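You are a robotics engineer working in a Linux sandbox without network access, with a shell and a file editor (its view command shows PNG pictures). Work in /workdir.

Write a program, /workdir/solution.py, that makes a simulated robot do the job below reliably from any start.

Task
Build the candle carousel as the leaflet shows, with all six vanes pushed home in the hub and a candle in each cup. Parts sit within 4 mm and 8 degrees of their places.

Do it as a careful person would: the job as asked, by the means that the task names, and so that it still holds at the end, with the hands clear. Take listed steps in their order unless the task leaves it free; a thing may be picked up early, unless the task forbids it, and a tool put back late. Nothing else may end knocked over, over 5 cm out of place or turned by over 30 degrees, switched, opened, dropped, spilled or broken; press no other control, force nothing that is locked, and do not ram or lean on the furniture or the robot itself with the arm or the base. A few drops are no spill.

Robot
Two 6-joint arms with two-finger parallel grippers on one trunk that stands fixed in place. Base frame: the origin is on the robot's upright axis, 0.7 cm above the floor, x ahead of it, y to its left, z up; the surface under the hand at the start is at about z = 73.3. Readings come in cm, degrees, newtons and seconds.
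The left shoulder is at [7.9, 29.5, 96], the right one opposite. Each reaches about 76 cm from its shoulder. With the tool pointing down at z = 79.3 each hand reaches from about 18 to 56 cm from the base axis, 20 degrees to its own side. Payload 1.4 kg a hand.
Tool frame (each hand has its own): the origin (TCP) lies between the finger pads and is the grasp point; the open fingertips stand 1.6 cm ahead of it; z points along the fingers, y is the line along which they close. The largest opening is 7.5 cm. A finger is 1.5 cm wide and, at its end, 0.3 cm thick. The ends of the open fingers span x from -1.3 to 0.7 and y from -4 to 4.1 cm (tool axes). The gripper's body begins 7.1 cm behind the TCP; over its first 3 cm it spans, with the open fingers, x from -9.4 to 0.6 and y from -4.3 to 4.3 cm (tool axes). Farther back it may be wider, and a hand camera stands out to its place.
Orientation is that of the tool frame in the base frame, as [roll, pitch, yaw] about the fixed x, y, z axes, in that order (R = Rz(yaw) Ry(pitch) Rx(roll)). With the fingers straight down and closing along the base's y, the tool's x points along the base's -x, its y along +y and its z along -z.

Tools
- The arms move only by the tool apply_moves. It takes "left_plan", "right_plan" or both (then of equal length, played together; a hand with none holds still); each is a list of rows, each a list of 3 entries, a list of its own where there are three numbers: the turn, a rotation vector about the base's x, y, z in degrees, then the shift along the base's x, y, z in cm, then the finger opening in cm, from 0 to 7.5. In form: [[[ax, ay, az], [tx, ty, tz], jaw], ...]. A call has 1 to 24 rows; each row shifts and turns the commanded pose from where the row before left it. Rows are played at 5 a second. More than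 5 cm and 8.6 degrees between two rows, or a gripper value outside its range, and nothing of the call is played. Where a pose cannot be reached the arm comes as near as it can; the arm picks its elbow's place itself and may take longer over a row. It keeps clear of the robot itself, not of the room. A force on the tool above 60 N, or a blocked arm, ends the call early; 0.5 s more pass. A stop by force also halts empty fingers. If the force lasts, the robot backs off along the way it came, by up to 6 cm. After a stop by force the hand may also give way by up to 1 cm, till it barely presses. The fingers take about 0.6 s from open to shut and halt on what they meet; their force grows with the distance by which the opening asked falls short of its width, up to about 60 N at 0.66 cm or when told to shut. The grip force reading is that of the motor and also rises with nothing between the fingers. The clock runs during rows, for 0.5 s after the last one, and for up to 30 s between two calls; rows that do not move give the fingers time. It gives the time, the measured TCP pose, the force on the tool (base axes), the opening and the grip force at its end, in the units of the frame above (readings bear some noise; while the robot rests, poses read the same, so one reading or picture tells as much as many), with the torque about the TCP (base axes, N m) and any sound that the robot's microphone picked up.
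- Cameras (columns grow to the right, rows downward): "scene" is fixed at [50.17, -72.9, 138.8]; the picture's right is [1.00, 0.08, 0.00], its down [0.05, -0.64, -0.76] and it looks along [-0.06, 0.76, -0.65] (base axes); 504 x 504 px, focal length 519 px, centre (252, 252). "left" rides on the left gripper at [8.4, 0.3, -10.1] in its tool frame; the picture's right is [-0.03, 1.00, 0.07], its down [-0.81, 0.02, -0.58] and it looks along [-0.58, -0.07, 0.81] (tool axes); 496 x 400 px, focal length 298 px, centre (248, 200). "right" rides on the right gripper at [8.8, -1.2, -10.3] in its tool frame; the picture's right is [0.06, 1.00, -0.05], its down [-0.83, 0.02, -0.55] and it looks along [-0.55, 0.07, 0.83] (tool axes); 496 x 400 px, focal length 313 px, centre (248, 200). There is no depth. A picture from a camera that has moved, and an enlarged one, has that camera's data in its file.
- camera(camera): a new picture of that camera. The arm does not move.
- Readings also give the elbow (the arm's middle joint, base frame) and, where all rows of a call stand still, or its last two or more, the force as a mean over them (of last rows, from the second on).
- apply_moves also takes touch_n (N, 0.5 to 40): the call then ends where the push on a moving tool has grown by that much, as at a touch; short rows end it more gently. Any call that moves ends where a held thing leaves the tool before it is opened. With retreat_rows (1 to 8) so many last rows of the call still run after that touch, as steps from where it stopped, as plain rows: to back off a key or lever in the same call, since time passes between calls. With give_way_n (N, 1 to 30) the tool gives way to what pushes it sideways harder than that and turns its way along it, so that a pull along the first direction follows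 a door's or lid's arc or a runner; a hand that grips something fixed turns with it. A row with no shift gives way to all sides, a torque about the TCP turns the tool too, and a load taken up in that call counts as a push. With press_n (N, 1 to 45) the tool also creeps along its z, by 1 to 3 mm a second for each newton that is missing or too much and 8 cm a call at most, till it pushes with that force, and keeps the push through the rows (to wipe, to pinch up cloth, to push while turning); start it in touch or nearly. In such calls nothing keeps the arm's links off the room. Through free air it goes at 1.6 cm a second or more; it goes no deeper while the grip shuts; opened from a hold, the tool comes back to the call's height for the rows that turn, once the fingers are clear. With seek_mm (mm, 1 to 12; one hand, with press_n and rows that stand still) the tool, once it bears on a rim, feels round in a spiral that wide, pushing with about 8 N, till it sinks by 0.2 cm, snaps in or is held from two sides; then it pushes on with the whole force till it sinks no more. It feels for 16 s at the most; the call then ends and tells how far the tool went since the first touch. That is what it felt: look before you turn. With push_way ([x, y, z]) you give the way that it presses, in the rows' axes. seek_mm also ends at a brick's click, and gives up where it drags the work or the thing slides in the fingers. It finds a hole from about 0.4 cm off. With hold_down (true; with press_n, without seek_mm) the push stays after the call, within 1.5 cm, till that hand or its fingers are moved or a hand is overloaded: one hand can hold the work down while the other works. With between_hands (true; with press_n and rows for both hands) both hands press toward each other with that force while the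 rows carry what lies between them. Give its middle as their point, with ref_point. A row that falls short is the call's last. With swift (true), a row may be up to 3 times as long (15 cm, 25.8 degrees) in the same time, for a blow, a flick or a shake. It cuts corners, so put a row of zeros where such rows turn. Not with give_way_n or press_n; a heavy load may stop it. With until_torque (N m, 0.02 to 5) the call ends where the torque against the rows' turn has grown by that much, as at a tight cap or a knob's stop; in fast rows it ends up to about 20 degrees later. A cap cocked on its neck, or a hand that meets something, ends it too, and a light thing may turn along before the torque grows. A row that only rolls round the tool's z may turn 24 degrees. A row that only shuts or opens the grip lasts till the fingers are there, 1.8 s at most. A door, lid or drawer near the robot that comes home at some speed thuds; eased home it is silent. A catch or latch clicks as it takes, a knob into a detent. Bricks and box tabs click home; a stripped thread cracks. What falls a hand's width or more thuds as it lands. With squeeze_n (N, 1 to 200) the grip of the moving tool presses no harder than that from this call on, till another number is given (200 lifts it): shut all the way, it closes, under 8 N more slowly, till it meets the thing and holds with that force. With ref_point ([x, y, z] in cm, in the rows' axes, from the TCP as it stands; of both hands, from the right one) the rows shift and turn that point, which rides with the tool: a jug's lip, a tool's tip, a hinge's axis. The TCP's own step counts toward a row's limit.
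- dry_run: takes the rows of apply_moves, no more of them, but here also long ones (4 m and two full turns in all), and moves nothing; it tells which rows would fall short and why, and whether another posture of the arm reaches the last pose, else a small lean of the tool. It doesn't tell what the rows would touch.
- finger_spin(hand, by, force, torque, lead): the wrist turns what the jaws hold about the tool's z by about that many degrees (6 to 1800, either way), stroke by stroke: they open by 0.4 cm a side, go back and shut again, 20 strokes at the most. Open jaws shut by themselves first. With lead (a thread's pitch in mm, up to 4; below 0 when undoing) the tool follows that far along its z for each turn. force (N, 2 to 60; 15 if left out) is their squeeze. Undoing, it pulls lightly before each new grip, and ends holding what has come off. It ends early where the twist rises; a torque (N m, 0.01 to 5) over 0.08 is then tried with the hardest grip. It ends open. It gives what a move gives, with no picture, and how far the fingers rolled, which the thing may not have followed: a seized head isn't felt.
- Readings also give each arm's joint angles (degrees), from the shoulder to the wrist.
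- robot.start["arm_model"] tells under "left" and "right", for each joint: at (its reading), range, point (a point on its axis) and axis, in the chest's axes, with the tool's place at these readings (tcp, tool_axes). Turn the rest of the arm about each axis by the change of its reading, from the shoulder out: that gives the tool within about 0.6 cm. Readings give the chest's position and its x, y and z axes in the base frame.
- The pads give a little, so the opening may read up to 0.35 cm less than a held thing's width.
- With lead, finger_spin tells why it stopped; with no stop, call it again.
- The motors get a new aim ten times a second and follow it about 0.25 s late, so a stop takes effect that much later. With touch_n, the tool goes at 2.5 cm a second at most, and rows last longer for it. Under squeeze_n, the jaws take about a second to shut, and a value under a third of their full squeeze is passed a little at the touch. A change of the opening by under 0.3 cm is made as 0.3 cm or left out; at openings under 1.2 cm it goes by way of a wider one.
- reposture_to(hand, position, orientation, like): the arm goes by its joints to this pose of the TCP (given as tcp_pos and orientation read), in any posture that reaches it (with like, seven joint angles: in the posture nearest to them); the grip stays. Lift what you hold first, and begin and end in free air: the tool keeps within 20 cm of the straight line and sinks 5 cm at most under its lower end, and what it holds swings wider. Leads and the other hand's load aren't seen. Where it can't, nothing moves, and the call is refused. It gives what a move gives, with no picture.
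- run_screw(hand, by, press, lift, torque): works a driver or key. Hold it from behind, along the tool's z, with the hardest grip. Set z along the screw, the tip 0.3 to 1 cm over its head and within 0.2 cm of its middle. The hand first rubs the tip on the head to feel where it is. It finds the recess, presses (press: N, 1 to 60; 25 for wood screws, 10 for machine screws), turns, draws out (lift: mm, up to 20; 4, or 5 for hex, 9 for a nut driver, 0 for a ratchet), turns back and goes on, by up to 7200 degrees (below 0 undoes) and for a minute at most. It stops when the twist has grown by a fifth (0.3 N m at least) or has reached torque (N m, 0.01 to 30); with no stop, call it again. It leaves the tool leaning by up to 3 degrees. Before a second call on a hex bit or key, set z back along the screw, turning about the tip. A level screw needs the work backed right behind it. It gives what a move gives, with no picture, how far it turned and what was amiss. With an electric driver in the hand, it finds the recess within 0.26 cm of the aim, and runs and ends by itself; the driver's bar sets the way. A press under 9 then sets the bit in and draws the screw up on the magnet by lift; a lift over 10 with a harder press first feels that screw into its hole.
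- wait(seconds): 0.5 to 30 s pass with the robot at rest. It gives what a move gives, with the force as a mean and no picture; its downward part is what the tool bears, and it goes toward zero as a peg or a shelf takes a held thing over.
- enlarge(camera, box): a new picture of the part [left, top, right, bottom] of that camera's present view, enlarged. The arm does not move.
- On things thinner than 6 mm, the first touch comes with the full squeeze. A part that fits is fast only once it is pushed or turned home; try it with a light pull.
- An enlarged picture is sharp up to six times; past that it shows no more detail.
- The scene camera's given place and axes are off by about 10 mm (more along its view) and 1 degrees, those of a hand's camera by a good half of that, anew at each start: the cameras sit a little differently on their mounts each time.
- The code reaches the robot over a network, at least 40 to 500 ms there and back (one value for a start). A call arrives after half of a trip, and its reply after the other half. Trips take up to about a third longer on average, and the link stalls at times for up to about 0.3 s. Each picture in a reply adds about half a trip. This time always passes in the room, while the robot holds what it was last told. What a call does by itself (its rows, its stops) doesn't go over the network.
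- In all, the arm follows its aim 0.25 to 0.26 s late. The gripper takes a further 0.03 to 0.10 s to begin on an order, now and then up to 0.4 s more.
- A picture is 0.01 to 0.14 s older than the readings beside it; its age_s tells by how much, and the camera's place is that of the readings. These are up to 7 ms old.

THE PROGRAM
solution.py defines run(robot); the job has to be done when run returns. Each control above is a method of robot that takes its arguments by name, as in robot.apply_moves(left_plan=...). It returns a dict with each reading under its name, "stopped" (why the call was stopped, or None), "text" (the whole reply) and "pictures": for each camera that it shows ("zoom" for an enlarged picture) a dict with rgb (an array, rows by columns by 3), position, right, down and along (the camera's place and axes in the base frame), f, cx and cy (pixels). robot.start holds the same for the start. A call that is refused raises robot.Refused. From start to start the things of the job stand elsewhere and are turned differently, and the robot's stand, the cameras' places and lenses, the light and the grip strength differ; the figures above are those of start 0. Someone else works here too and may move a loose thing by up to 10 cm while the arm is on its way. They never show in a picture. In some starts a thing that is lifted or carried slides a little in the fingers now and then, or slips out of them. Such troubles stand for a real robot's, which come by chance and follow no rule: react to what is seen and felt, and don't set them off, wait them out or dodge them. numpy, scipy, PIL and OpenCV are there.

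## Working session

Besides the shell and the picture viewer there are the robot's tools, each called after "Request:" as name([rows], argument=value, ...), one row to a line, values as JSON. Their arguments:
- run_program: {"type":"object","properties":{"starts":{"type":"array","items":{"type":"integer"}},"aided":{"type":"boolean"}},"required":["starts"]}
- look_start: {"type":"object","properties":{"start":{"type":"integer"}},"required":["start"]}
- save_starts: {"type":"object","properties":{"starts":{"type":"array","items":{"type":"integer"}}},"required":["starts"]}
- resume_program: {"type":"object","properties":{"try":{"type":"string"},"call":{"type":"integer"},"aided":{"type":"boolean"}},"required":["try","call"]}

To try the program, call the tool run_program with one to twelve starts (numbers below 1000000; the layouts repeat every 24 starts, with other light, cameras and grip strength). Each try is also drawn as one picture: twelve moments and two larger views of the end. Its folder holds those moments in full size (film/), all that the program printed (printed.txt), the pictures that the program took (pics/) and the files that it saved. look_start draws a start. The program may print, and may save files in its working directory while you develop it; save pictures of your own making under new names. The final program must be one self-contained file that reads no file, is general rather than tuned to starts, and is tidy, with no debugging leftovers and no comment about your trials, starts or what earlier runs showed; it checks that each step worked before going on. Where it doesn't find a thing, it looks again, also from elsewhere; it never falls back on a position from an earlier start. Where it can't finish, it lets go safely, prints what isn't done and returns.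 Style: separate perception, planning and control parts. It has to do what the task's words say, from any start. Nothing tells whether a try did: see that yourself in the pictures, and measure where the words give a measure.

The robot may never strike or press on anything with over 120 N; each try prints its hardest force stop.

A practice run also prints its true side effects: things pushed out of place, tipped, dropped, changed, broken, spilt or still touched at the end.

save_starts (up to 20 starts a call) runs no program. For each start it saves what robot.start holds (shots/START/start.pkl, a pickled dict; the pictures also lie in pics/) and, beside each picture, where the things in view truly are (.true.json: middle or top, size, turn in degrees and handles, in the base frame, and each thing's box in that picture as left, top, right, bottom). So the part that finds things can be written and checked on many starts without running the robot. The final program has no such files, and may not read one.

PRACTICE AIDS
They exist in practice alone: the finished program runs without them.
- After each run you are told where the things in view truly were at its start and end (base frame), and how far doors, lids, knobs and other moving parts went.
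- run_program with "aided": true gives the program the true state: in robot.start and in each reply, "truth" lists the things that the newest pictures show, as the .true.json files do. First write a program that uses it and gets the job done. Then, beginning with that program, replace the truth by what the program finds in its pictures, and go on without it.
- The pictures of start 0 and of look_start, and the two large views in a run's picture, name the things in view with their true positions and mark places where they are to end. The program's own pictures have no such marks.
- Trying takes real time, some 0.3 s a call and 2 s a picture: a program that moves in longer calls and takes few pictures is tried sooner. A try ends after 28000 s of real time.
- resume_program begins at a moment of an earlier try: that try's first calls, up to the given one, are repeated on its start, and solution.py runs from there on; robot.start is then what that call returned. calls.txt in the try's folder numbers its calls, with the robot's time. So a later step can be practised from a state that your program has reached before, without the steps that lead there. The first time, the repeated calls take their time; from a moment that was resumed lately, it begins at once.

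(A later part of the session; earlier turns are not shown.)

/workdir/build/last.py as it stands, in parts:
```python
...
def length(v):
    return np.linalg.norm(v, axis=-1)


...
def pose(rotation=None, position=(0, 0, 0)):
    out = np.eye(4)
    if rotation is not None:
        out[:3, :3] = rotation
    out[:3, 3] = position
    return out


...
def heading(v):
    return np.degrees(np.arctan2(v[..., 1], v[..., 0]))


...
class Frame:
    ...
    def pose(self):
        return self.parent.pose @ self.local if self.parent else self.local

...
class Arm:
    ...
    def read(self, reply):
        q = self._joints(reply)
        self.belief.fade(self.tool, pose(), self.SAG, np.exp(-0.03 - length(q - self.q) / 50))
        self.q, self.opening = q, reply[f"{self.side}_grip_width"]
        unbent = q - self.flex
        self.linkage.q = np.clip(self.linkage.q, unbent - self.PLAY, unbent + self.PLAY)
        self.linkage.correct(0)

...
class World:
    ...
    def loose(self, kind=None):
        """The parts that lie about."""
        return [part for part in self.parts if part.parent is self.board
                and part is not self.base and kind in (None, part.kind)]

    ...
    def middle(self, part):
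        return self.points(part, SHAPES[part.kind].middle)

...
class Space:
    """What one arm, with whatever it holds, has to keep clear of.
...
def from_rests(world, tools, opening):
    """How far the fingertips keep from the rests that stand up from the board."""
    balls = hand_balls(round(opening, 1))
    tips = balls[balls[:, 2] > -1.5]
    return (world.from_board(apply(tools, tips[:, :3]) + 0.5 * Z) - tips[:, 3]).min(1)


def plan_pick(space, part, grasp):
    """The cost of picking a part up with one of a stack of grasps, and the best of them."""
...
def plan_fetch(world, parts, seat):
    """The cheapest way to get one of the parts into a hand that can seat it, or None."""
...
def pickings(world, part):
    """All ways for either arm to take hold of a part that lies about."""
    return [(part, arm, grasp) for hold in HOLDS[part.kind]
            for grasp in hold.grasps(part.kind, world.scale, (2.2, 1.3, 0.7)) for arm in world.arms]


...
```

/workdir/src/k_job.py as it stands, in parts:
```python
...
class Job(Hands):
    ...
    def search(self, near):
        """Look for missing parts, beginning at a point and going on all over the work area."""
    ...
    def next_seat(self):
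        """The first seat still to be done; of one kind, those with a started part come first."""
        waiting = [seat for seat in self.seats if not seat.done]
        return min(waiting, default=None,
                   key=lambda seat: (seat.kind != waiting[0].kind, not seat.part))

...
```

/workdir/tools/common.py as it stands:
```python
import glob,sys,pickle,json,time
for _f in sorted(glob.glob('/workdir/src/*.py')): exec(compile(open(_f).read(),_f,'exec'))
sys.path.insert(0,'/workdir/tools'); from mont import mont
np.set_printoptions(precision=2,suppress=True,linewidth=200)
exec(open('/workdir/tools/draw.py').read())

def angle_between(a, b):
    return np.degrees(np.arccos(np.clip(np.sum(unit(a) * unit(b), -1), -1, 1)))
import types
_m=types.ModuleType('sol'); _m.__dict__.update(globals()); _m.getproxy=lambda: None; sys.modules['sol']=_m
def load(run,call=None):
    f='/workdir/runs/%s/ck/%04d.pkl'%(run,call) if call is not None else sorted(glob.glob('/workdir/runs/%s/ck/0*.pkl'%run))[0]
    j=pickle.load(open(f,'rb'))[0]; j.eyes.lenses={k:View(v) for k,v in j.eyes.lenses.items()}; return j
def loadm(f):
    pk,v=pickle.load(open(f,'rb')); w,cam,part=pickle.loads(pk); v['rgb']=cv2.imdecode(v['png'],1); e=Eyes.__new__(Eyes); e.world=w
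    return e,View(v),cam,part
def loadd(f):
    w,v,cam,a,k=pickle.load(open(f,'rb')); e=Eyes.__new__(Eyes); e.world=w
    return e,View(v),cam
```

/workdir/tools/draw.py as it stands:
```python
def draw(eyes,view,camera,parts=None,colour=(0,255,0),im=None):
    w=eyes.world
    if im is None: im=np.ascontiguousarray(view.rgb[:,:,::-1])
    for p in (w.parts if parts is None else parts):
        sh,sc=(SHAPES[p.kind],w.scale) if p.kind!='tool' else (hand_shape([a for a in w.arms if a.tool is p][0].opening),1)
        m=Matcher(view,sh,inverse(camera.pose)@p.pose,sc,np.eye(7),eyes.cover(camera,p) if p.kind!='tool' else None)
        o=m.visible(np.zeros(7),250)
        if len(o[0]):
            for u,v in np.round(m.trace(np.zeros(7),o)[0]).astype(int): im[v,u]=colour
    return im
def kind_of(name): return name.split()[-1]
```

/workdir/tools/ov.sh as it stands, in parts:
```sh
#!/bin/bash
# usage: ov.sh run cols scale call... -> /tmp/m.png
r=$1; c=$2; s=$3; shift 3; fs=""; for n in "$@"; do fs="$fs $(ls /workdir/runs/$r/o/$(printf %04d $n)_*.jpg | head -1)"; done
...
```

View /workdir/runs/040_start739/film.png

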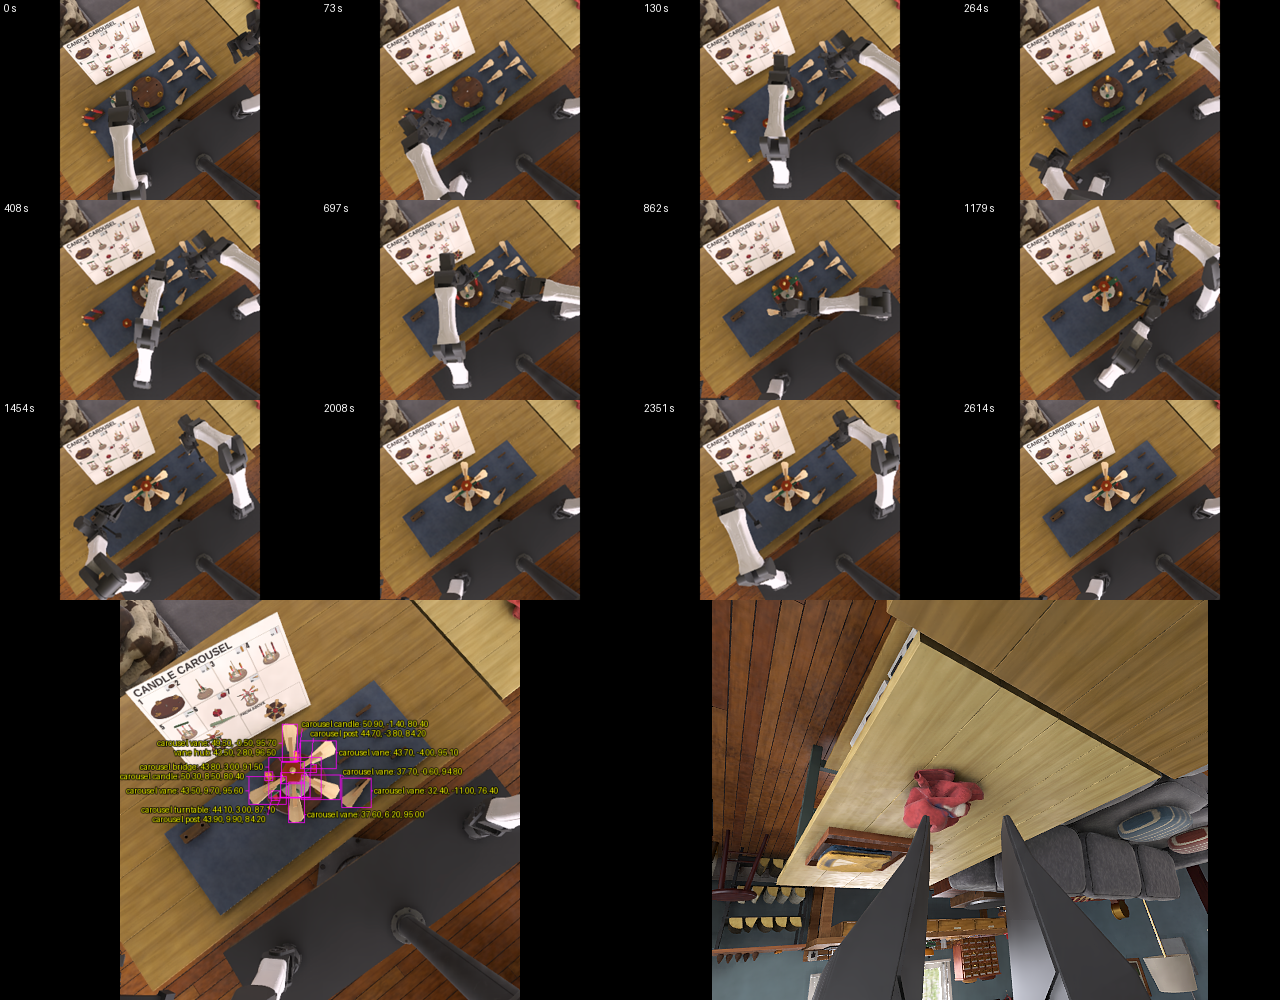

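View /workdir/runs/040_start735/film.png

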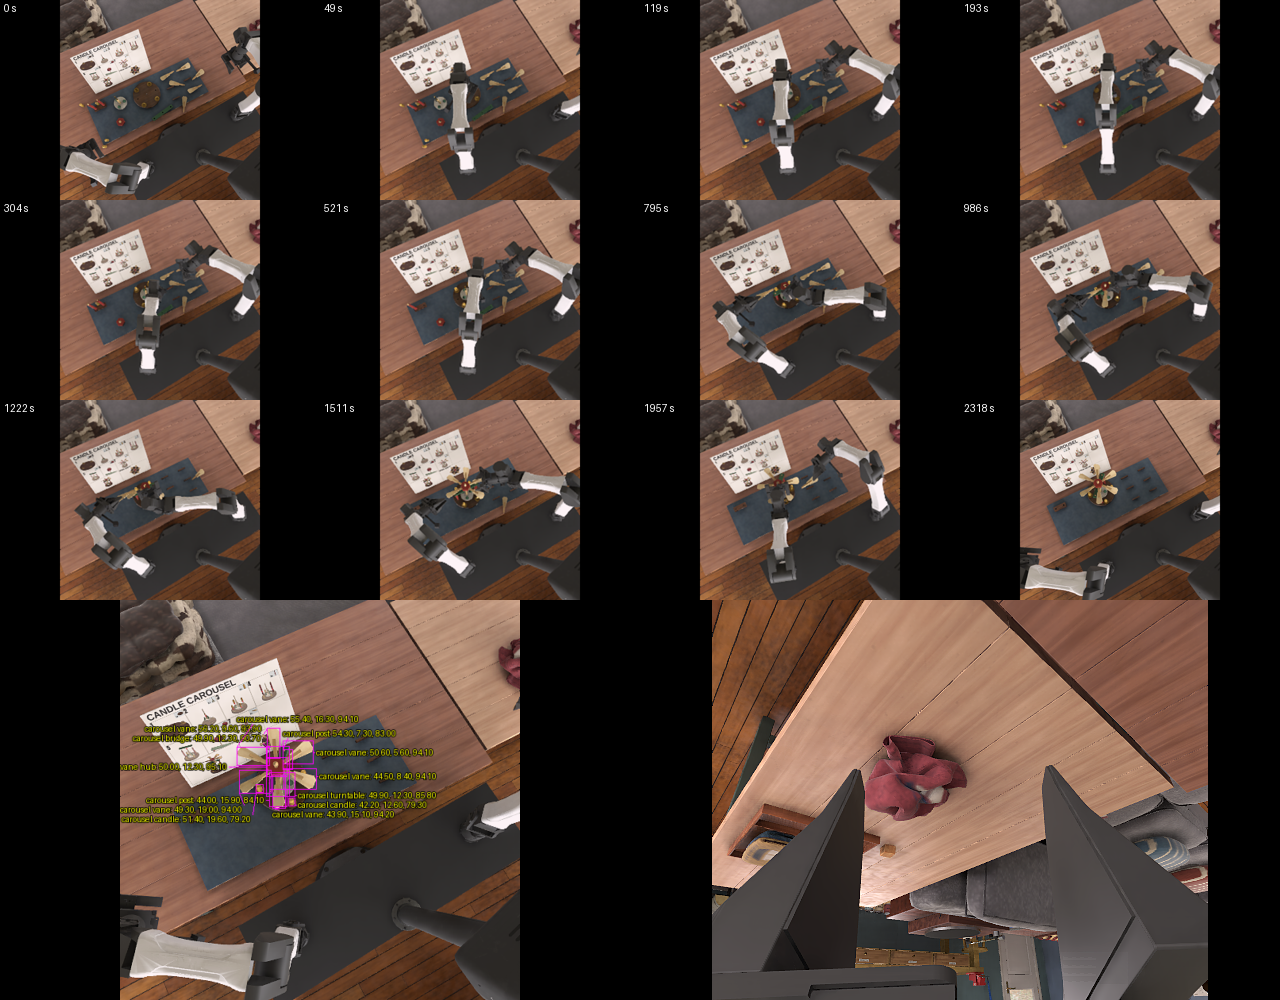

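```bash
cd /workdir; sed -n 150,400p src/i_tasks.py
```

```text
             *(Hold((x, 0, 0), 1.25, LOW, tilts, cost, rot(yaw * Z), spins(X, 15))
               for x, yaw, tilts, cost in (
                   (2.3, 180, (-25, 5, 60), 0), (1.8, 180, (-25, 5, 45), 0.4),
                   (2.75, 180, (-25, 0, 60), 1), (3.2, 180, (-25, 0, 60), 5),
                   (2.3, 0, (10, 15, 60), 0.5), (1.8, 0, (-10, 15, 60), 0.8),
                   (2.75, 0, (30, 30, 60), 1)))],
}
# The mounted hub is steadied by two of its flats, between the vanes and near their plane.
STEADYING = Hold(1.05 * level(210) + 1.58 * Z, 5, (0.3,), (65, 65, 65),
                 facing=rot(30 * Z), sides=spins(Z, 60))
STROKES = (-14, 76)  # how far that hand can turn it in one go, backward and forward
RELAY_COST, STAGING_COST, DRAGGING_COST, CLEARING_COST = 4.0, 7.0, 16.0, 30.0


def staleness(world, tools):
    """A cost for tool poses like those that were already tried in vain for the present step."""
    cost = np.zeros(len(tools))
    for tried in world.tried:
        change = inverse(tried) @ tools
        cost += 2 * np.exp(-(length(change[:, :3, 3]) / 4)**2 - (length(rotvec(change)) / 25)**2)
    return cost


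def overhead(tools):
    """The direction nearest to straight up that lies between the fingers."""
    return unit(Z - tools[..., 2, 1:2] * tools[..., :3, 1])


def from_rests(world, tools, opening):
    """How far the fingertips keep from the rests that stand up from the board."""
    balls = hand_balls(round(opening, 1))
    tips = balls[balls[:, 2] > -1.5]
    return (world.from_board(apply(tools, tips[:, :3]) + 0.5 * Z) - tips[:, 3]).min(1)


def plan_pick(space, part, grasp):
    """The cost of picking a part up with one of a stack of grasps, and the best of them."""
    world, arm, tools = space.world, space.arm, part.pose @ grasp.local
    cost = 12 * tools[:, 2, 1]**2 + arm.awkwardness(arm.joints_for(shift(z=5) @ tools)) / 4
    cost = np.where(cost < 5, cost + staleness(world, tools), np.inf)
    cost -= 15 * np.minimum(world.from_board(apply(tools, hand_balls(0)[:20, :3])).min(1), 0)
    closing = [from_rests(world, tools, opening)
               for opening in np.linspace(grasp.opening, grasp.width, 3)]
    cost += (5 + 8 * len(world.tried)) * np.maximum(0.5 - closing[0], 0)
    cost += 80 * np.maximum(0.15 - np.min(closing, 0), 0)
    if part.kind == "vane":
        cost += 8 * (grasp.local[:, 1, 1] * grasp.local[:, 2, 1])**2  # across the stem's corners
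    strain = np.zeros(len(tools))
    for height in (0, 2.5, 5, 9):
        usable, above = np.isfinite(cost + strain), tools.copy()
        above[:, :3, 3] += height * overhead(tools)
        there = space.strain(above[usable], -0.2) / (1 + height / 5)
        strain[usable] = np.maximum(strain[usable], there)
    cost += strain
    return cost.min(), replace(grasp, local=grasp.local[cost.argmin()])


def plan_drag(world, arm, vane):
    """The cost of sliding a vane under the shut fingers to where it is easier to take, and of
    taking it there; how the fingers are set on it; and the slide."""
    space, wide = (Space(world, arm, opening, None, [vane]) for opening in (0.3, 4.5))
    cloud = world.points(vane, SHAPES["vane"].cloud)
    grasps = [grasp for hold in HOLDS["vane"] if hold.spot[0] == 2.3
              for grasp in replace(hold, depths=LOW[:1], tilts=(15, 15, 15)).grasps(
                  "vane", world.scale, (3.2,))]
    tools = np.array([pointing(spot, arm.bearing(spot) + yaw, tilt) @ shift(*-FINGERTIP)
                      for spot in world.points(vane, (2.5 * X, 5 * X)) - 0.2 * Z
                      for yaw, tilt in block(range(-90, 91, 30), (5, 20, 35))])

    def leeway(slide):
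        return min(world.from_board(cloud + slide + 0.3 * Z).min(),
                   space.tree.query(cloud + slide)[0].min() - 0.5, 0.1)

    def taking(slide):
        slid = Frame("vane", None, shift(*slide) @ vane.pose)
        return min(plan_pick(wide, slid, grasp)[0] for grasp in grasps)

    setting, best = space.strain(tools, 0.2) + 4 * staleness(world, tools), (np.inf, pose(), None)
    for slide in np.vstack([far * level(np.arange(0, 360, 20)) for far in (3, 5)]):
        if all(leeway(share * slide) > leeway(0) - 0.08 for share in np.linspace(0.1, 1, 8)):
            cost = setting + space.strain(shift(*slide) @ tools, 0.2)
            cost = cost / 4 + max(taking(0.7 * slide), taking(slide)) + length(slide) / 3
            if cost.min() < best[0]:
                best = cost.min(), tools[cost.argmin()], slide
    return best[0], Grasp(None, inverse(vane.pose) @ best[1], FINGERTIP, 0.3, 0, 0), best[2]


def plan_home(world, arm, part, grasp, seat):
    """The cost of seating a part from above with a grasp, and the part's best pose in the seat."""
    space = Space(world, arm, grasp.width + 1.2, None, [part])
    homes = seat.home(world) @ SYMMETRIES[part.kind]
    tools, cost = homes @ grasp.local, np.zeros(len(homes))
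    least = 0.2 if part.parent is arm.tool else 0.6
    for stage in (shift(z=seat.depth + 1.5) @ tools, tools, tools @ shift(z=-4)):
        usable = np.isfinite(cost)
        cost[usable] = np.maximum(cost[usable], 1.5 * space.strain(stage[usable], least))
    return cost.min(), homes[(cost + staleness(world, tools)).argmin()]


@dataclass
class Station:
    """Tool poses for pushing a vane in: where its hand waits, and where the other holds the hub;
    and the heading of the socket between them."""
    standby: np.ndarray
    steady: np.ndarray
    facing: float


def plan_station(world, arm, grasp):
    """The cost of pushing a vane home with a grasp, and the station at which both arms' joints
    give least under that push."""
    holder, centre = world.other(arm), world.the("hub").pose[:3, 3]
    steadying = next(STEADYING.grasps("hub", world.scale)).local[0 if arm.outward < 0 else -1]
    socket = world.scale * np.array([HUB_FLAT, 0, HUB_THICKNESS / 2])
    best = np.inf, None
    for facing, twin in itertools.product(arm.outward * np.arange(90, 166, 5), SYMMETRIES["vane"]):
        hub = pose(rot(facing * Z), centre)
        pushing, steady = hub @ shift(*socket) @ twin @ grasp.local, hub @ steadying
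        standby, cost = shift(*4 * level(facing) + 5 * Z) @ pushing, 0.0
        for each, tool in ((arm, pushing), (arm, standby), (holder, steady)):
            q = each.joints_for(tool)
            give = deflection(each, q, apply(inverse(tool) @ hub, socket), 40 * level(facing))
            cost += each.awkwardness(q) / 2 + (np.abs(give).max() / 20)**4
        approaches = [turn(holder.outward * angle * Z, centre) @ steady @ shift(z=-5)
                      for angle in STROKES]
        cost += holder.awkwardness(holder.joints_for(np.array(approaches))).max() / 2
        cost += 0.3 * (pushing[2, 0] < 0)
        if cost < best[0]:
            best = cost, Station(standby, steady, facing)
    return best


def plan_stroke(world, holder, station, seats):
    """The grasp on the hub and the turn toward the station that bring one of the seats round to
    it, or else nearer; and that seat, if any."""
    hub, grasp = world.the("hub"), next(STEADYING.grasps("hub", world.scale))
    strokes = []
    for local in grasp.local:
        angle = wrap(heading(station.steady[:3, 1]) - heading((hub.pose @ local)[:3, 1]))
        if STROKES[0] < -holder.outward * angle < STROKES[1]:
            come = [seat for seat in seats
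                    if abs(wrap(heading(-seat.direction(world)) + angle - station.facing)) < 20]
            strokes.append((replace(grasp, local=local), angle, next(iter(come), None)))
    return min(strokes, key=lambda stroke: abs(stroke[1]) if stroke[2] else 360 - abs(stroke[1]))


def plan_meeting(world, giver, part, given, grasp, margin):
    """Where one hand, holding a part as `given`, can pass it to the other with a margin between
    them: the giver's posture and the taker's grasp, or None."""
    taker, height = world.other(giver), world.board.pose[2, 3]
    sides = grasp.local[::len(grasp.local) // 10 + 1]
    own, other = giver.hand(given.opening), taker.hand(grasp.opening)
    sides = sides[spacing(apply(given.local, own[:, :3]), own[:, 3],
                          apply(sides, other[:, :3]), other[:, 3]) > margin]
    if not len(sides):
        return None
    places = np.array([shift(*at) for at in block((28, 36, 44), range(-24, 25, 12), (13, 22, 32))])
    tools = np.vstack(places[:, None] @ [
        pointing(height * Z, -giver.outward * yaw, tilt) @ turn(spin * Z)
        for yaw, tilt, spin in block(range(0, 121, 30), (15, 35, 55, 80), range(0, 360, 20))])
    q = giver.joints_for(tools)
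    tools, q = tools[giver.room(q) > 10], q[giver.room(q) > 10]
    p, back = (taker.joints_for(tools[:, None] @ inverse(given.local) @ sides @ shift(z=-step))
               for step in (0, 5))
    cost = giver.awkwardness(q) + travel(q - giver.q) / 40 + (tools[:, 2, 3] - height) / 15
    cost = (cost + staleness(world, tools))[:, None] + travel(p - taker.q) / 40
    cost += np.maximum(taker.awkwardness(p), taker.awkwardness(back))
    order = np.argsort(cost.ravel())[:min(np.isfinite(cost).sum(), 1500)]
    i, k = np.unravel_index(order, cost.shape)
    apart = np.flatnonzero(spacing(*giver.guard(q[i]), *taker.guard(p[i, k])) > 3.5)
    spaces = (Space(world, giver, given.opening, None),
              Space(world, taker, grasp.opening, None, [part]))
    for n in apart[:300]:
        postures = q[i[n], None], np.array([p[i[n], k[n]], back[i[n], k[n]]])
        if all(space.clearance(some).min() > 2 for space, some in zip(spaces, postures)):
            return q[i[n]], replace(grasp, local=sides[k[n]])
    return None


@dataclass
class Fetch:
    """Which hand takes which part how, and the grasps with which the other is to take it over.
    A staged part is only put down: where the other hand reaches it, or out of the way.
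    With a slide, it is only dragged that far."""
    cost: float
    part: Frame
    arm: Arm
    grasp: Grasp
    relay: Grasp = None
    staged: bool = False
    slide: np.ndarray = None


def cheapest(options):
    """The best plan. Each option yields ever higher bounds on its cost, and at last its plan."""
    queue = [(next(option), n, option) for n, option in enumerate(options)]
    heapq.heapify(queue)
    while queue and np.isfinite(queue[0][0]):
        _, n, option = queue[0]
        outcome = next(option)
        if not np.isscalar(outcome):
            return outcome
        heapq.heapreplace(queue, (outcome, n, option))
    return None


def plan_fetch(world, parts, seat):
    """The cheapest way to get one of the parts into a hand that can seat it, or None."""
    vanes = seat.kind == "vane"
    spaces = cache(lambda arm, opening: Space(world, arm, opening, None))
    picks = cache(lambda arm, part, grasp: plan_pick(spaces(arm, grasp.opening), part, grasp))
    urgency = cache(lambda part: vanes * overhang(world, part.pose[:3, 3]))

    def seating(arm, part, grasp):
        if vanes:
            return plan_station(world, arm, grasp)[0]
        return plan_home(world, arm, part, grasp, seat)[0]

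    @cache
    def taking_over(arm, grasp):
        return seating(arm, parts[0], replace(grasp, local=grasp.local[0]))

    def option(part, arm, grasp, relay):
        held = part.parent is arm.tool
        cost = grasp.cost + (RELAY_COST + relay.cost if relay else 0) - urgency(part)
        yield cost
        if relay:
            cost += taking_over(world.other(arm), relay)
            yield cost
        if not held:
            more, grasp = picks(arm, part, grasp)
            cost += more
            yield cost
        if not relay:
            cost += seating(arm, part, grasp)
        elif not plan_meeting(world, arm, part, grasp, relay, 1.0):
            yield cost + 3
            cost += 3 if plan_meeting(world, arm, part, grasp, relay, 0.3) else np.inf
        yield cost
        yield Fetch(cost, part, arm, grasp, relay)

    def moving(part, arm, grasp, cost):
        # A post is put down lying, which takes a grasp from its side.
        cost += grasp.cost + 10 * (part.kind == "post") * abs(grasp.local[0, 2, 2])
        yield cost
        more, grasp = picks(arm, part, grasp)
        yield cost + more
        yield Fetch(cost + more, part, arm, grasp, staged=True)

    def staging(part, arm, grasp):
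        cost = STAGING_COST * (2 if vanes else 1) - urgency(part)
```

```bash
cd /workdir; cat > tools/pics.py <<'E'
# usage: pics.py run from to step cols scale
import sys,glob,re,cv2,numpy as np
run,a,b,step,cols,sc=sys.argv[1],*map(int,sys.argv[2:6]),float(sys.argv[6])
fs=sorted((int(re.search(r'/(\d+)_\w+\.png',f)[1]),f) for f in glob.glob('/workdir/runs/%s/pics/*.png'%run))
fs=[x for x in fs if a<=x[0]<=b][::step]
W,H=int(496*sc),int(400*sc); rows=-(-len(fs)//cols); im=np.zeros((rows*H,cols*W,3),np.uint8)
for i,(n,f) in enumerate(fs):
    t=cv2.resize(cv2.imread(f),(W,H),interpolation=cv2.INTER_AREA); cv2.putText(t,str(n),(2,14),0,0.5,(0,255,255),2)
    im[i//cols*H:i//cols*H+H,i%cols*W:i%cols*W+W]=t
cv2.imwrite('/tmp/m.png',im); print(len(fs))
E
awk '$2>1400 && $2<1700' runs/040_start739/calls.txt | awk '{printf "%s:%d%s ",$1,$2,substr($4,1,1)}' | cut -c1-1500; echo; python tools/pics.py 040_start739 1280 1440 1 9 0.36
```

```text
1047:1400a 1048:1400e 1049:1401e 1050:1401d 1051:1404a 1052:1404e 1053:1404e 1054:1405d 1055:1408a 1056:1408e 1057:1408e 1058:1411a 1059:1413a 1060:1413d 1061:1416a 1062:1418a 1063:1418d 1064:1421a 1065:1421e 1066:1422e 1067:1434d 1068:1440a 1069:1440e 1070:1441d 1071:1443a 1072:1444e 1073:1444d 1074:1446a 1075:1447a 1076:1448e 1077:1449a 1078:1450d 1079:1452a 1080:1452e 1081:1453d 1082:1459a 1083:1459d 1084:1461a 1085:1466d 1086:1471a 1087:1472d 1088:1477a 1089:1477e 1090:1478d 1091:1482a 1092:1482e 1093:1483e 1094:1483d 1095:1486a 1096:1486e 1097:1486e 1098:1487d 1099:1489a 1100:1491a 1101:1491e 1102:1491e 1103:1493a 1104:1495a 1105:1495d 1106:1497a 1107:1498e 1108:1498e 1109:1499d 1110:1505a 1111:1505d 1112:1511a 1113:1511d 1114:1513a 1115:1514d 1116:1519a 1117:1520d 1118:1521a 1119:1521d 1120:1527a 1121:1527d 1122:1533a 1123:1533d 1124:1535a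 1125:1535e 1126:1536d 1127:1538a 1128:1539e 1129:1539d 1130:1541a 1131:1542a 1132:1543e 1133:1545a 1134:1545e 1135:1545d 1136:1550a 1137:1551d 1138:1553a 1139:1553e 1140:1554e 1141:1554d 1142:1556a 1143:1556e 1144:1557e 1145:1558a 1146:1560a 1147:1561a 1148:1562a 1149:1564a 1150:1565a 1151:1566d 1152:1568a 1153:1568e 1154:1568e 1155:1570a 1156:1571a 1157:1572d 1158:1574a 1159:1574d 1160:1577a 1161:1577e 1162:1578e 1163:1578d 1164:1581a 1165:1581e 1166:1582e 1167:1582d 1168:1585a 1169:1585e 1170:1585e 1171:1588a 1172:1590a 1173:1590d 1174:1593a 1175:1595a 1176:1595d 1177:1598a 1178:1598e 1179:1599e 1180:1612d 1181:1618a 1182:1618d 1183

46
```

View /tmp/m.png

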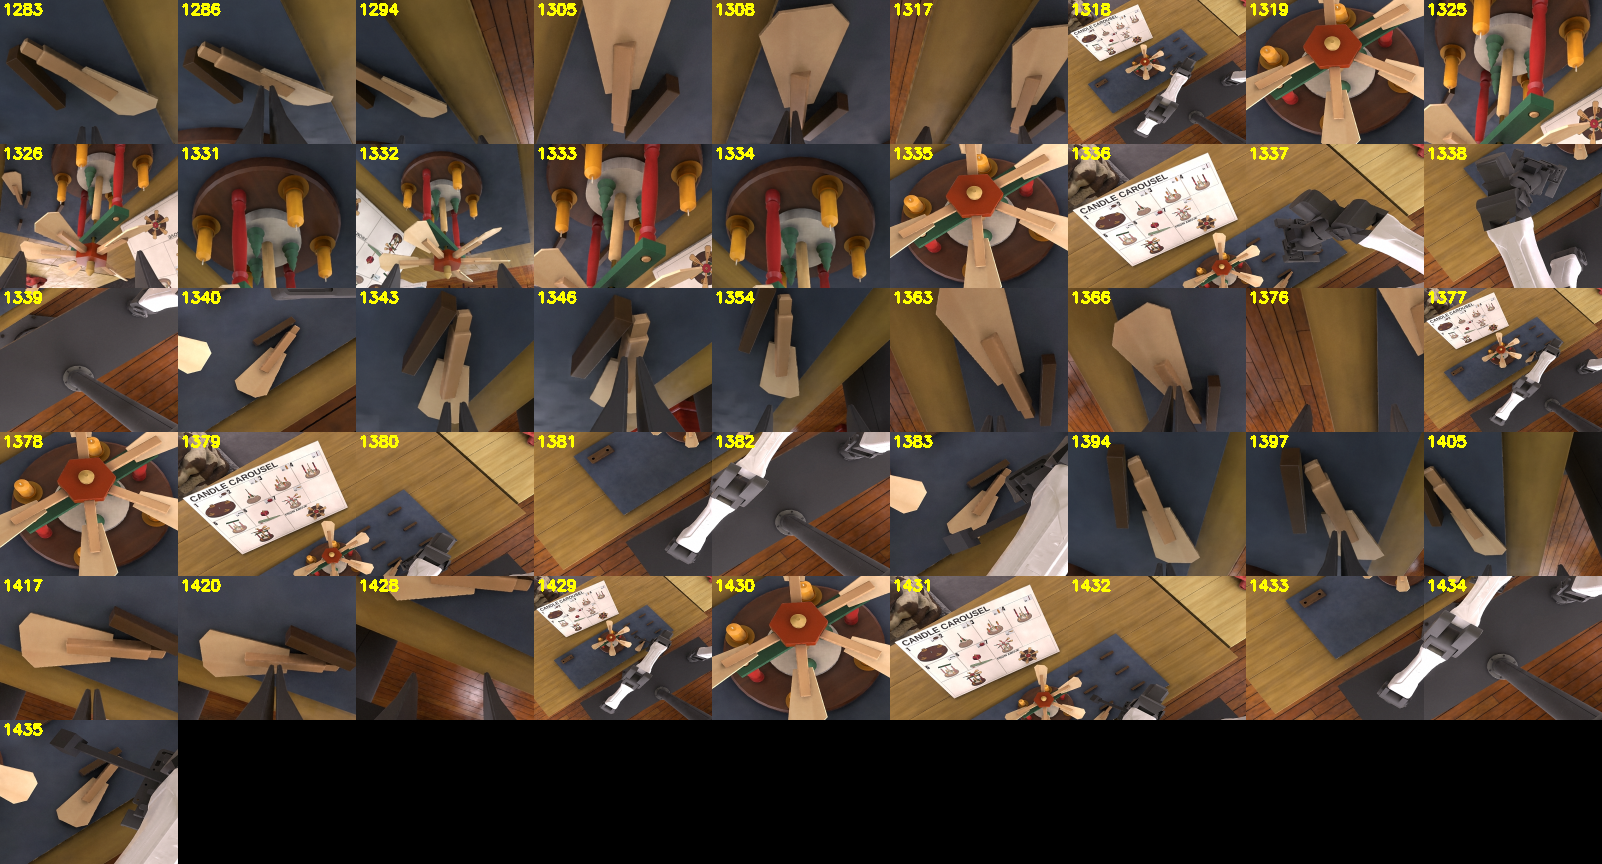

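```bash
cd /workdir; sed -n 400,480p src/i_tasks.py; grep "CHECKPOINT before vane" runs/034_start259/log.txt | cut -c1-60; grep -E "PLAN|TAKE (left|right) vane" runs/034_start259/log.txt | tail -22 | cut -c1-130
```

```text
        cost = STAGING_COST * (2 if vanes else 1) - urgency(part)
        yield cost
        yield from moving(part, arm, grasp,
                          cost + min(taking_over(world.other(arm), relay) for relay in relays))

    def dragging(part, arm):
        cost = DRAGGING_COST + RELAY_COST - urgency(part)
        yield cost
        more, grasp, slide = plan_drag(world, arm, part)
        yield cost + more
        yield Fetch(cost + more, part, arm, grasp, slide=slide)

    starts = [(part, arm, as_held(arm, part))
              for part in parts for arm in world.arms if part.parent is arm.tool]
    starts = starts or [start for part in parts for start in pickings(world, part)]
    relays = [grasp for hold in HOLDS[seat.kind] if hold.sides is None and not seat.part
              for grasp in hold.grasps(seat.kind, world.scale) if grasp.cost < 3]
    options = [option(part, arm, grasp, relay) for part, arm, grasp in starts
               for relay in relays + [None] * (grasp.hold.sides is None)]
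    options += [staging(part, arm, grasp) for part, arm, grasp in starts
                if part.parent is world.board
                and (vanes or remoteness(world.other(arm), world.middle(part)) > 3)]
    options += [dragging(part, arm) for part in parts for arm in world.arms
                if vanes and part.parent is world.board]
    for part, other in itertools.product(parts, world.loose()):
        apart = length((world.middle(part) - world.middle(other))[:2])
        if part.parent is world.board and other not in parts and apart < 10:
            options += [moving(*start, CLEARING_COST + apart) for start in pickings(world, other)]
    return cheapest(options)


def pickings(world, part):
    """All ways for either arm to take hold of a part that lies about."""
    return [(part, arm, grasp) for hold in HOLDS[part.kind]
            for grasp in hold.grasps(part.kind, world.scale, (2.2, 1.3, 0.7)) for arm in world.arms]


def remoteness(arm, points):
    """By how much points on the board lie beyond an arm's easy reach."""
    return np.maximum(length((points - arm.kinematics.shoulder)[..., :2]) - 52, 0)


def overhang(world, points):
    """How much mounted vanes will hinder a hand at points on the board."""
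    return 2.5 * np.maximum(25 - length((points - world.base.pose[:3, 3])[..., :2]), 0)


def plan_rest(world, arm, part):
    """A tool pose that sets a held part on a free place of the board, where it is easily taken."""
    space, shape = Space(world, arm, arm.opening + 1.5, None), SHAPES[part.kind]
    spots = apply(world.board.pose, block(range(-32, 33, 3), (-14, -10, -6, -2), (0.1,)))
    later = overhang(world, spots) if part.kind == "vane" else remoteness(world.other(arm), spots)
    unfit = np.maximum(shape.radius + 3 - space.tree.query(spots)[0], 0)
    unfit += (remoteness(arm, spots) + later) / 2
    twins = SYMMETRIES[part.kind][::len(SYMMETRIES[part.kind]) // 8 + 1]
    attitudes = [(turn((lean + 90 * (part.kind == "post")) * Y) @ twin, abs(lean) / 5)
                 for lean in (0, -25, -45, 90) for twin in twins]
    # Failing those, the part is let go just as the hand holds it when pointing down.
    attitudes += [(pointing(0, 0, tilt) @ part.local, 12) for tilt in (0, 15, 30, 45)]
    tools, costs = [], []
    for yaw, (attitude, cost) in itertools.product(spins(Z, 30), attitudes):
        tool = yaw @ attitude @ inverse(part.local)
        middle, corners = (apply(yaw @ attitude, world.scale * points)
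                           for points in (shape.middle, shape.corners))
        foot = np.r_[middle[:2], min(corners[:, 2].min(), apply(tool, FINGERTIP)[2] - 0.3)]
        for n in np.argsort(unfit)[:10]:
            tools.append(shift(*spots[n] - foot) @ tool)
            costs.append(cost * (1 + (middle[2] - foot[2]) / 10) + unfit[n])
    costs += space.strain(np.array(tools), 0.3)
    if not np.isfinite(costs.min()):
        raise Trouble(f"there is no place to put the {part.kind} down")
    return tools[costs.argmin()]


685 1344s CHECKPOINT before vane scale 0.9878
787 1584s CHECKPOINT before vane scale 0.9880
884 1842s CHECKPOINT before vane scale 0.9885
990 2127s CHECKPOINT before vane scale 0.9890
997 2157s CHECKPOINT before vane scale 0.9890
1111 2493s CHECKPOINT before vane scale 0.9893
1134 2572s CHECKPOINT before vane scale 0.9894
1246 2909s CHECKPOINT before vane scale 0.9885
1270 2982s CHECKPOINT before vane scale 0.9885
1293 3049s CHECKPOINT before vane scale 0.9884
1326 3132s CHECKPOINT before vane scale 0.9886
884 1850s  PLAN 11.8 right relay (9.4, 0, 0) 8.1s
884 1850s  TAKE right vane [ 44.28 -28.43  76.88] cost 1.8 tilt 6 yaw -266 [2.3 0.  0. ] [-0.06  0.    1.26]
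904 1886s  TAKE left vane [ 32.78 -21.73  87.77] cost 0.1 tilt 81 yaw -79 [9.4 0.  0. ] [-0.33  0.    0.56]
990 2140s  PLAN 15.1 right relay (9.4, 0, 0) 13.5s
990 2140s  TAKE right vane [ 35.59 -31.95  75.86] cost 3.3 tilt 14 yaw 10 [2.3 0.  0. ] [0.03 0.   1.49]
997 2180s  PLAN 18.0 right relay (9.4, 0, 0) 22.4s
997 2180s  TAKE right vane [ 35.77 -32.29  75.55] cost 3.8 tilt 1 yaw 8 [1.8 0.  0. ] [0.03 0.   1.49]
1025 2248s  TAKE left vane [36.96 26.51 90.89] cost 0.1 tilt 29 yaw 2 [9.4 0.  0. ] [-0.33  0.    0.56]
1111 2507s  PLAN 16.8 right relay (9.4, 0, 0) 13.9s
1111 2507s  TAKE right vane [ 54.9  -30.46  75.68] cost 4.0 tilt 35 yaw -10 [1.8 0.  0. ] [0.03 0.   1.49]
1134 2592s  PLAN 19.3 right relay (9.4, 0, 0) 19.8s
1134 2592s  TAKE right vane [ 31.26 -12.06  75.81] cost 5.2 tilt 13 yaw -64 [2.75 0.   0.  ] [0.03 0.   1.49]
1156 2650s  TAKE left vane [ 27.79 -21.03  87.26] cost 0.1 tilt 73 yaw 69 [9.4 0.  0. ] [-0.33  0.    0.56]
1246 2914s  PLAN 18.6 right relay (9.4, 0, 0) 5.8s
1246 2914s  TAKE right vane [ 55.14 -30.81  75.74] cost 4.0 tilt 35 yaw -10 [1.8 0.  0. ] [0.03 0.   1.49]
1270 2990s  PLAN 31.0 right relay (9.4, 0, 0) 8.5s
1270 2990s  TAKE right vane [ 56.36 -30.82  75.67] cost 5.4 tilt 36 yaw -10 [1.8 0.  0. ] [0.03 0.   1.49]
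1293 3056s  PLAN 24.3 right relay (9.4, 0, 0) 7.0s
1293 3056s  TAKE right vane [ 56.29 -30.8   75.71] cost 5.1 tilt 26 yaw -10 [1.8 0.  0. ] [0.03 0.   1.49]
1326 3140s  PLAN 39.3 right relay (9.4, 0, 0) 7.6s
1326 3140s  TAKE right vane [ 56.67 -30.72  75.62] cost 5.4 tilt 36 yaw -9 [1.8 0.  0. ] [0.03 0.   1.49]
1354 3213s  TAKE left vane [28.06 16.   99.51] cost 0.1 tilt 36 yaw 37 [9.4 0.  0. ] [-0.33  0.    0.56]
```

```bash
cd /workdir; grep -l "slid" runs/0*/printed.txt runs/0*/log.txt 2>/dev/null; grep -B1 -A3 "grip 5 " runs/03[3-8]*/log.txt | sed -E 's/ +/ /g' | cut -c1-170 | head -30
cat > /tmp/t2.py <<'E'
exec(open('/workdir/tools/common.py').read())
j0=load('034_start259',1134); v0=min(j0.world.loose('vane'),key=lambda v:length(j0.world.middle(v)[:2]-(31,-12)))
j=load('034_start259',1246); w=j.world; v=w.loose('vane')[0]; v.local=v0.local; w.tried=[]
res=[]
for part,arm,g in pickings(w,v):
    c,gg=plan_pick(Space(w,arm,g.opening,None),v,g)
    if np.isfinite(c): T=v.pose@gg.local; res.append((round(c+g.cost,1),round(c,1),arm.side,g.hold.spot,g.play,round(angle_between(T[:3,2],-Z)),round(heading(T[:3,1])-90),from_rests(w,T[None],g.opening).round(2)))
for r in sorted(res,key=lambda r:r[0])[:12]: print(*r)
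t=time.time(); p=plan_fetch(w,[v],j.next_seat()); print(p.cost,p.arm.side,p.staged,p.slide,time.time()-t)
E
timeout 500 python /tmp/t2.py; python tools/pics.py 040_start739 1060 1282 1 12 0.26
```

```text
runs/036_start247/printed.txt
runs/037_start501/printed.txt
runs/040_start739/printed.txt
runs/036_start247/log.txt
runs/036_start247/log.txt-1187 2220s glide right 1 [ 41.55 -30.7 83.35] q [ 0. 32. 97. 46. -1. -6.] err [ 0.03 0.19 0.04 -0.19 0.13 0.19]
runs/036_start247/log.txt:1188 2221s grip 5 5.03 0.1
runs/036_start247/log.txt-1189 2222s regain right vane False from 0.30 
runs/036_start247/log.txt-1189 2222s see right vane False q0.34 n233 s8 [ 1.83 0.58 -0.86 -8.08 0.38 9.91]
runs/036_start247/log.txt-1189 2222s TROUBLE the vane has not slid as it should ['step', 'fit_vane', 'fetch', 'drag']
10.4 5.3 right (2.75, 0, 0) 1.3 13 -64 [0.21]
11.0 5.8 right (2.75, 0, 0) 1.3 14 -64 [0.21]
11.2 6.0 right (2.75, 0, 0) 1.3 14 -64 [0.2]
11.2 4.9 left (2.75, 0, 0) 1.3 35 -64 [0.18]
11.3 4.8 left (2.75, 0, 0) 1.3 40 -64 [0.2]
11.8 5.6 left (2.75, 0, 0) 1.3 30 -64 [0.16]
12.1 6.8 right (2.75, 0, 0) 1.3 16 -64 [0.22]
12.5 6.6 left (2.75, 0, 0) 1.3 25 -64 [0.15]
12.7 7.3 left (2.75, 0, 0) 1.3 19 -64 [0.22]
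13.2 6.0 left (2.3, 0, 0) 0.7 19 -64 [0.33]
13.2 7.9 right (2.75, 0, 0) 1.3 17 -64 [0.14]
13.2 7.8 right (2.75, 0, 0) 1.3 19 -64 [0.22]
16.612021196431648 right False None 13.870750188827515
60
```

View /tmp/m.png

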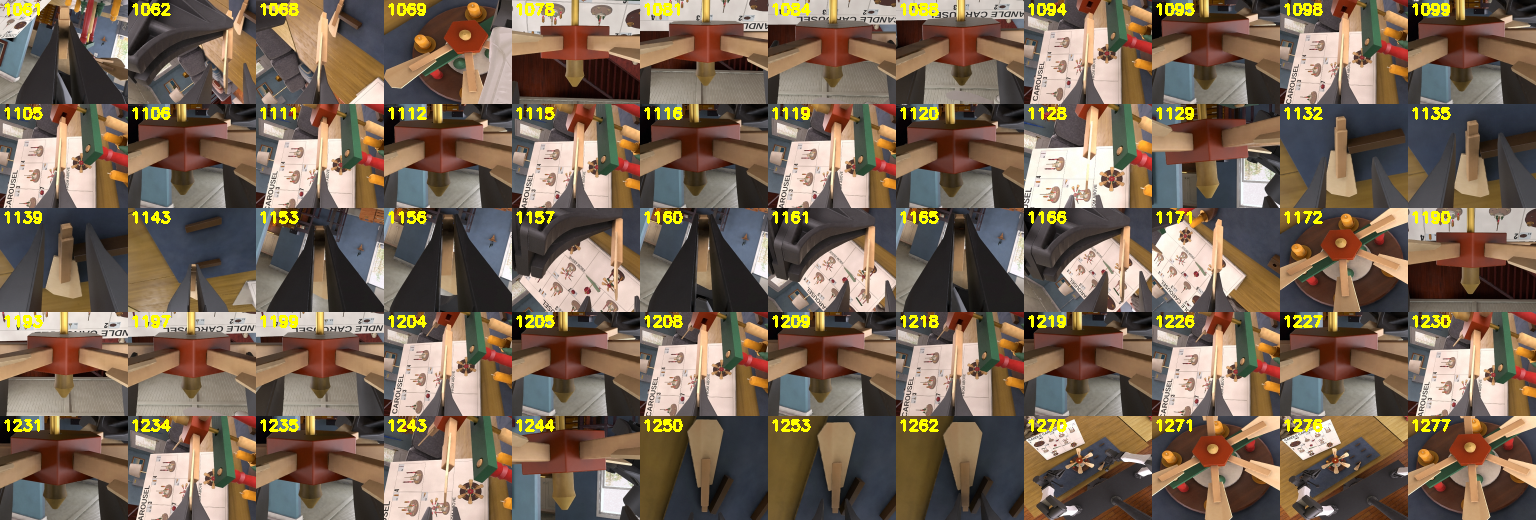

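```bash
cd /workdir; grep -n reposture runs/040_start735/calls.txt | tr '\n' ' '; grep -c reposture runs/040_start*/calls.txt | tr '\n' ' '; n=$(grep reposture runs/040_start735/calls.txt | awk '$1>1000{print $1;exit}'); python tools/pics.py 040_start735 $((n-130)) $((n+60)) 1 11 0.29
```

```text
1136:1136 1343.4 s reposture_to 1609:1609 1890.3 s reposture_to 1663:1663 1964.6 s reposture_to runs/040_start721/calls.txt:0 runs/040_start722/calls.txt:0 runs/040_start723/calls.txt:0 runs/040_start725/calls.txt:0 runs/040_start726/calls.txt:1 runs/040_start729/calls.txt:0 runs/040_start730/calls.txt:0 runs/040_start733/calls.txt:0 runs/040_start734/calls.txt:0 runs/040_start735/calls.txt:3 runs/040_start738/calls.txt:0 runs/040_start739/calls.txt:1 68
```

View /tmp/m.png

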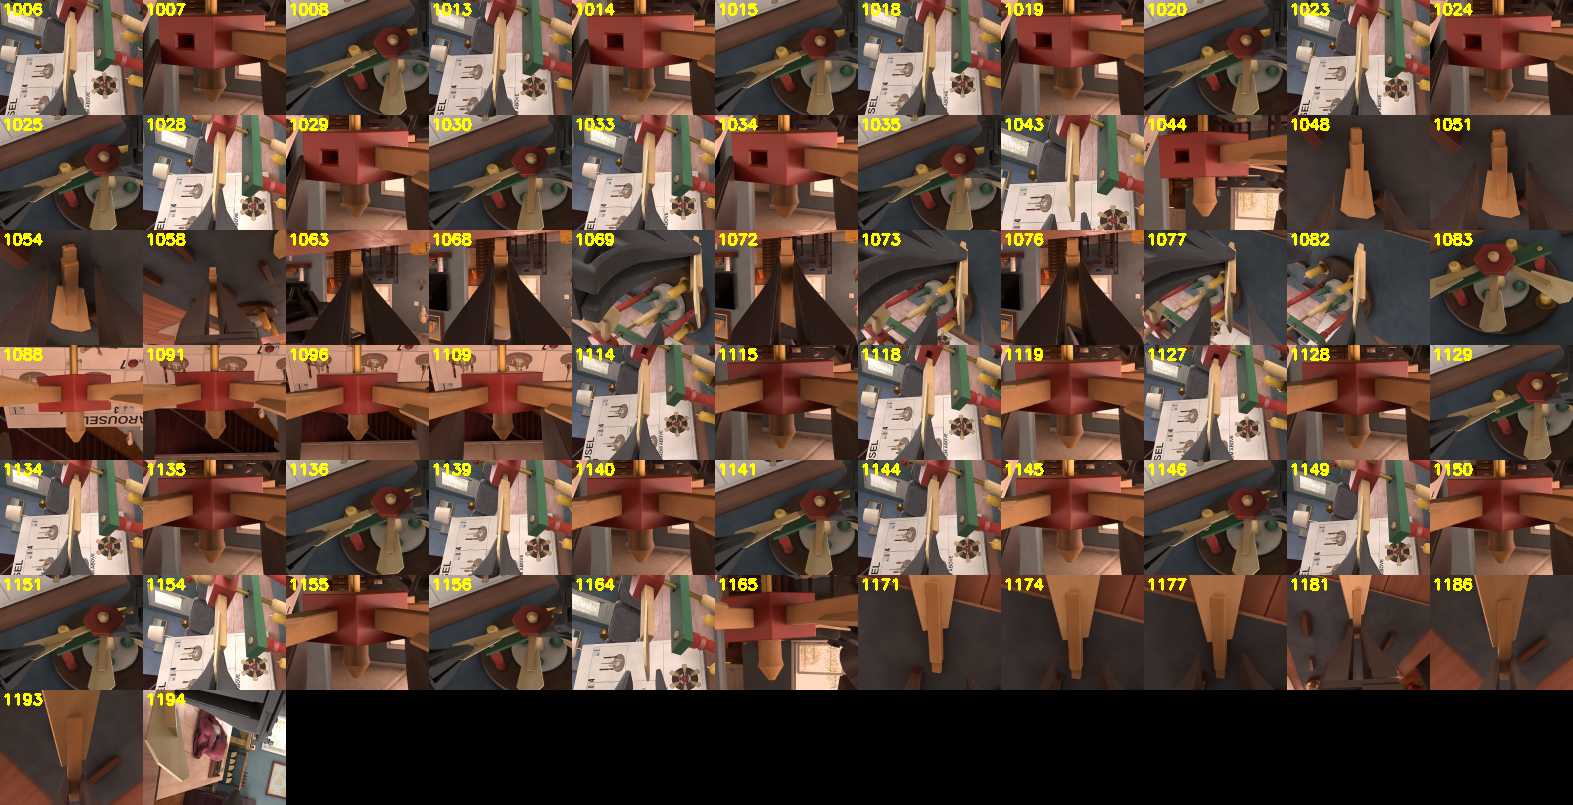

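```bash
cd /workdir; python tools/pics.py 040_start735 1400 1690 1 12 0.27
```

```text
73
```

View /tmp/m.png

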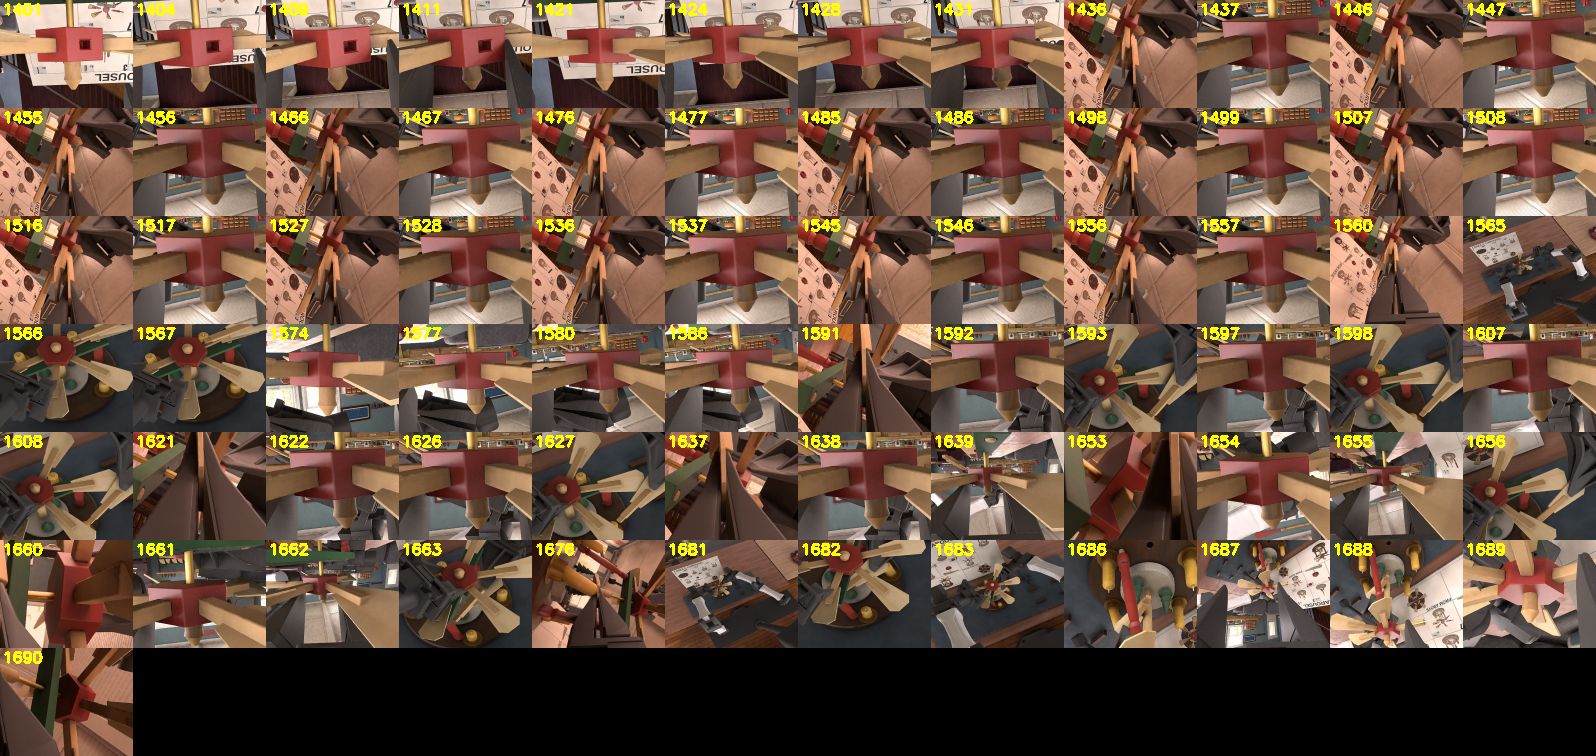

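```bash
cd /workdir; ls runs/040_start735/pics | grep png | awk -F_ '$1>1340 && $1<1402{printf "%s ",$1}'; cat > tools/pic2.py <<'E'
import sys,glob,cv2,numpy as np
run,cols,sc=sys.argv[1],int(sys.argv[2]),float(sys.argv[3]); ns=sys.argv[4:]
W,H=int(496*sc),int(400*sc); rows=-(-len(ns)//cols); im=np.zeros((rows*H,cols*W,3),np.uint8)
for i,n in enumerate(ns):
    t=cv2.resize(cv2.imread(glob.glob('/workdir/runs/%s/pics/%s_*.png'%(run,n))[0]),(W,H),interpolation=cv2.INTER_AREA); cv2.putText(t,str(n),(2,14),0,0.5,(0,255,255),2)
    im[i//cols*H:i//cols*H+H,i%cols*W:i%cols*W+W]=t
cv2.imwrite('/tmp/m.png',im)
E
python tools/pic2.py 040_start735 4 0.8 $(ls runs/040_start735/pics | grep png | awk -F_ '$1>1340 && $1<1400{print $1}' | tail -4) 1436 1446 1455 1556 1560 1591 1593 1598
```

```text
1342 1343 1353 1356 1359 1363 1366 1369 1370 1373 1374 1377 1378 1384 1385 1401 
```

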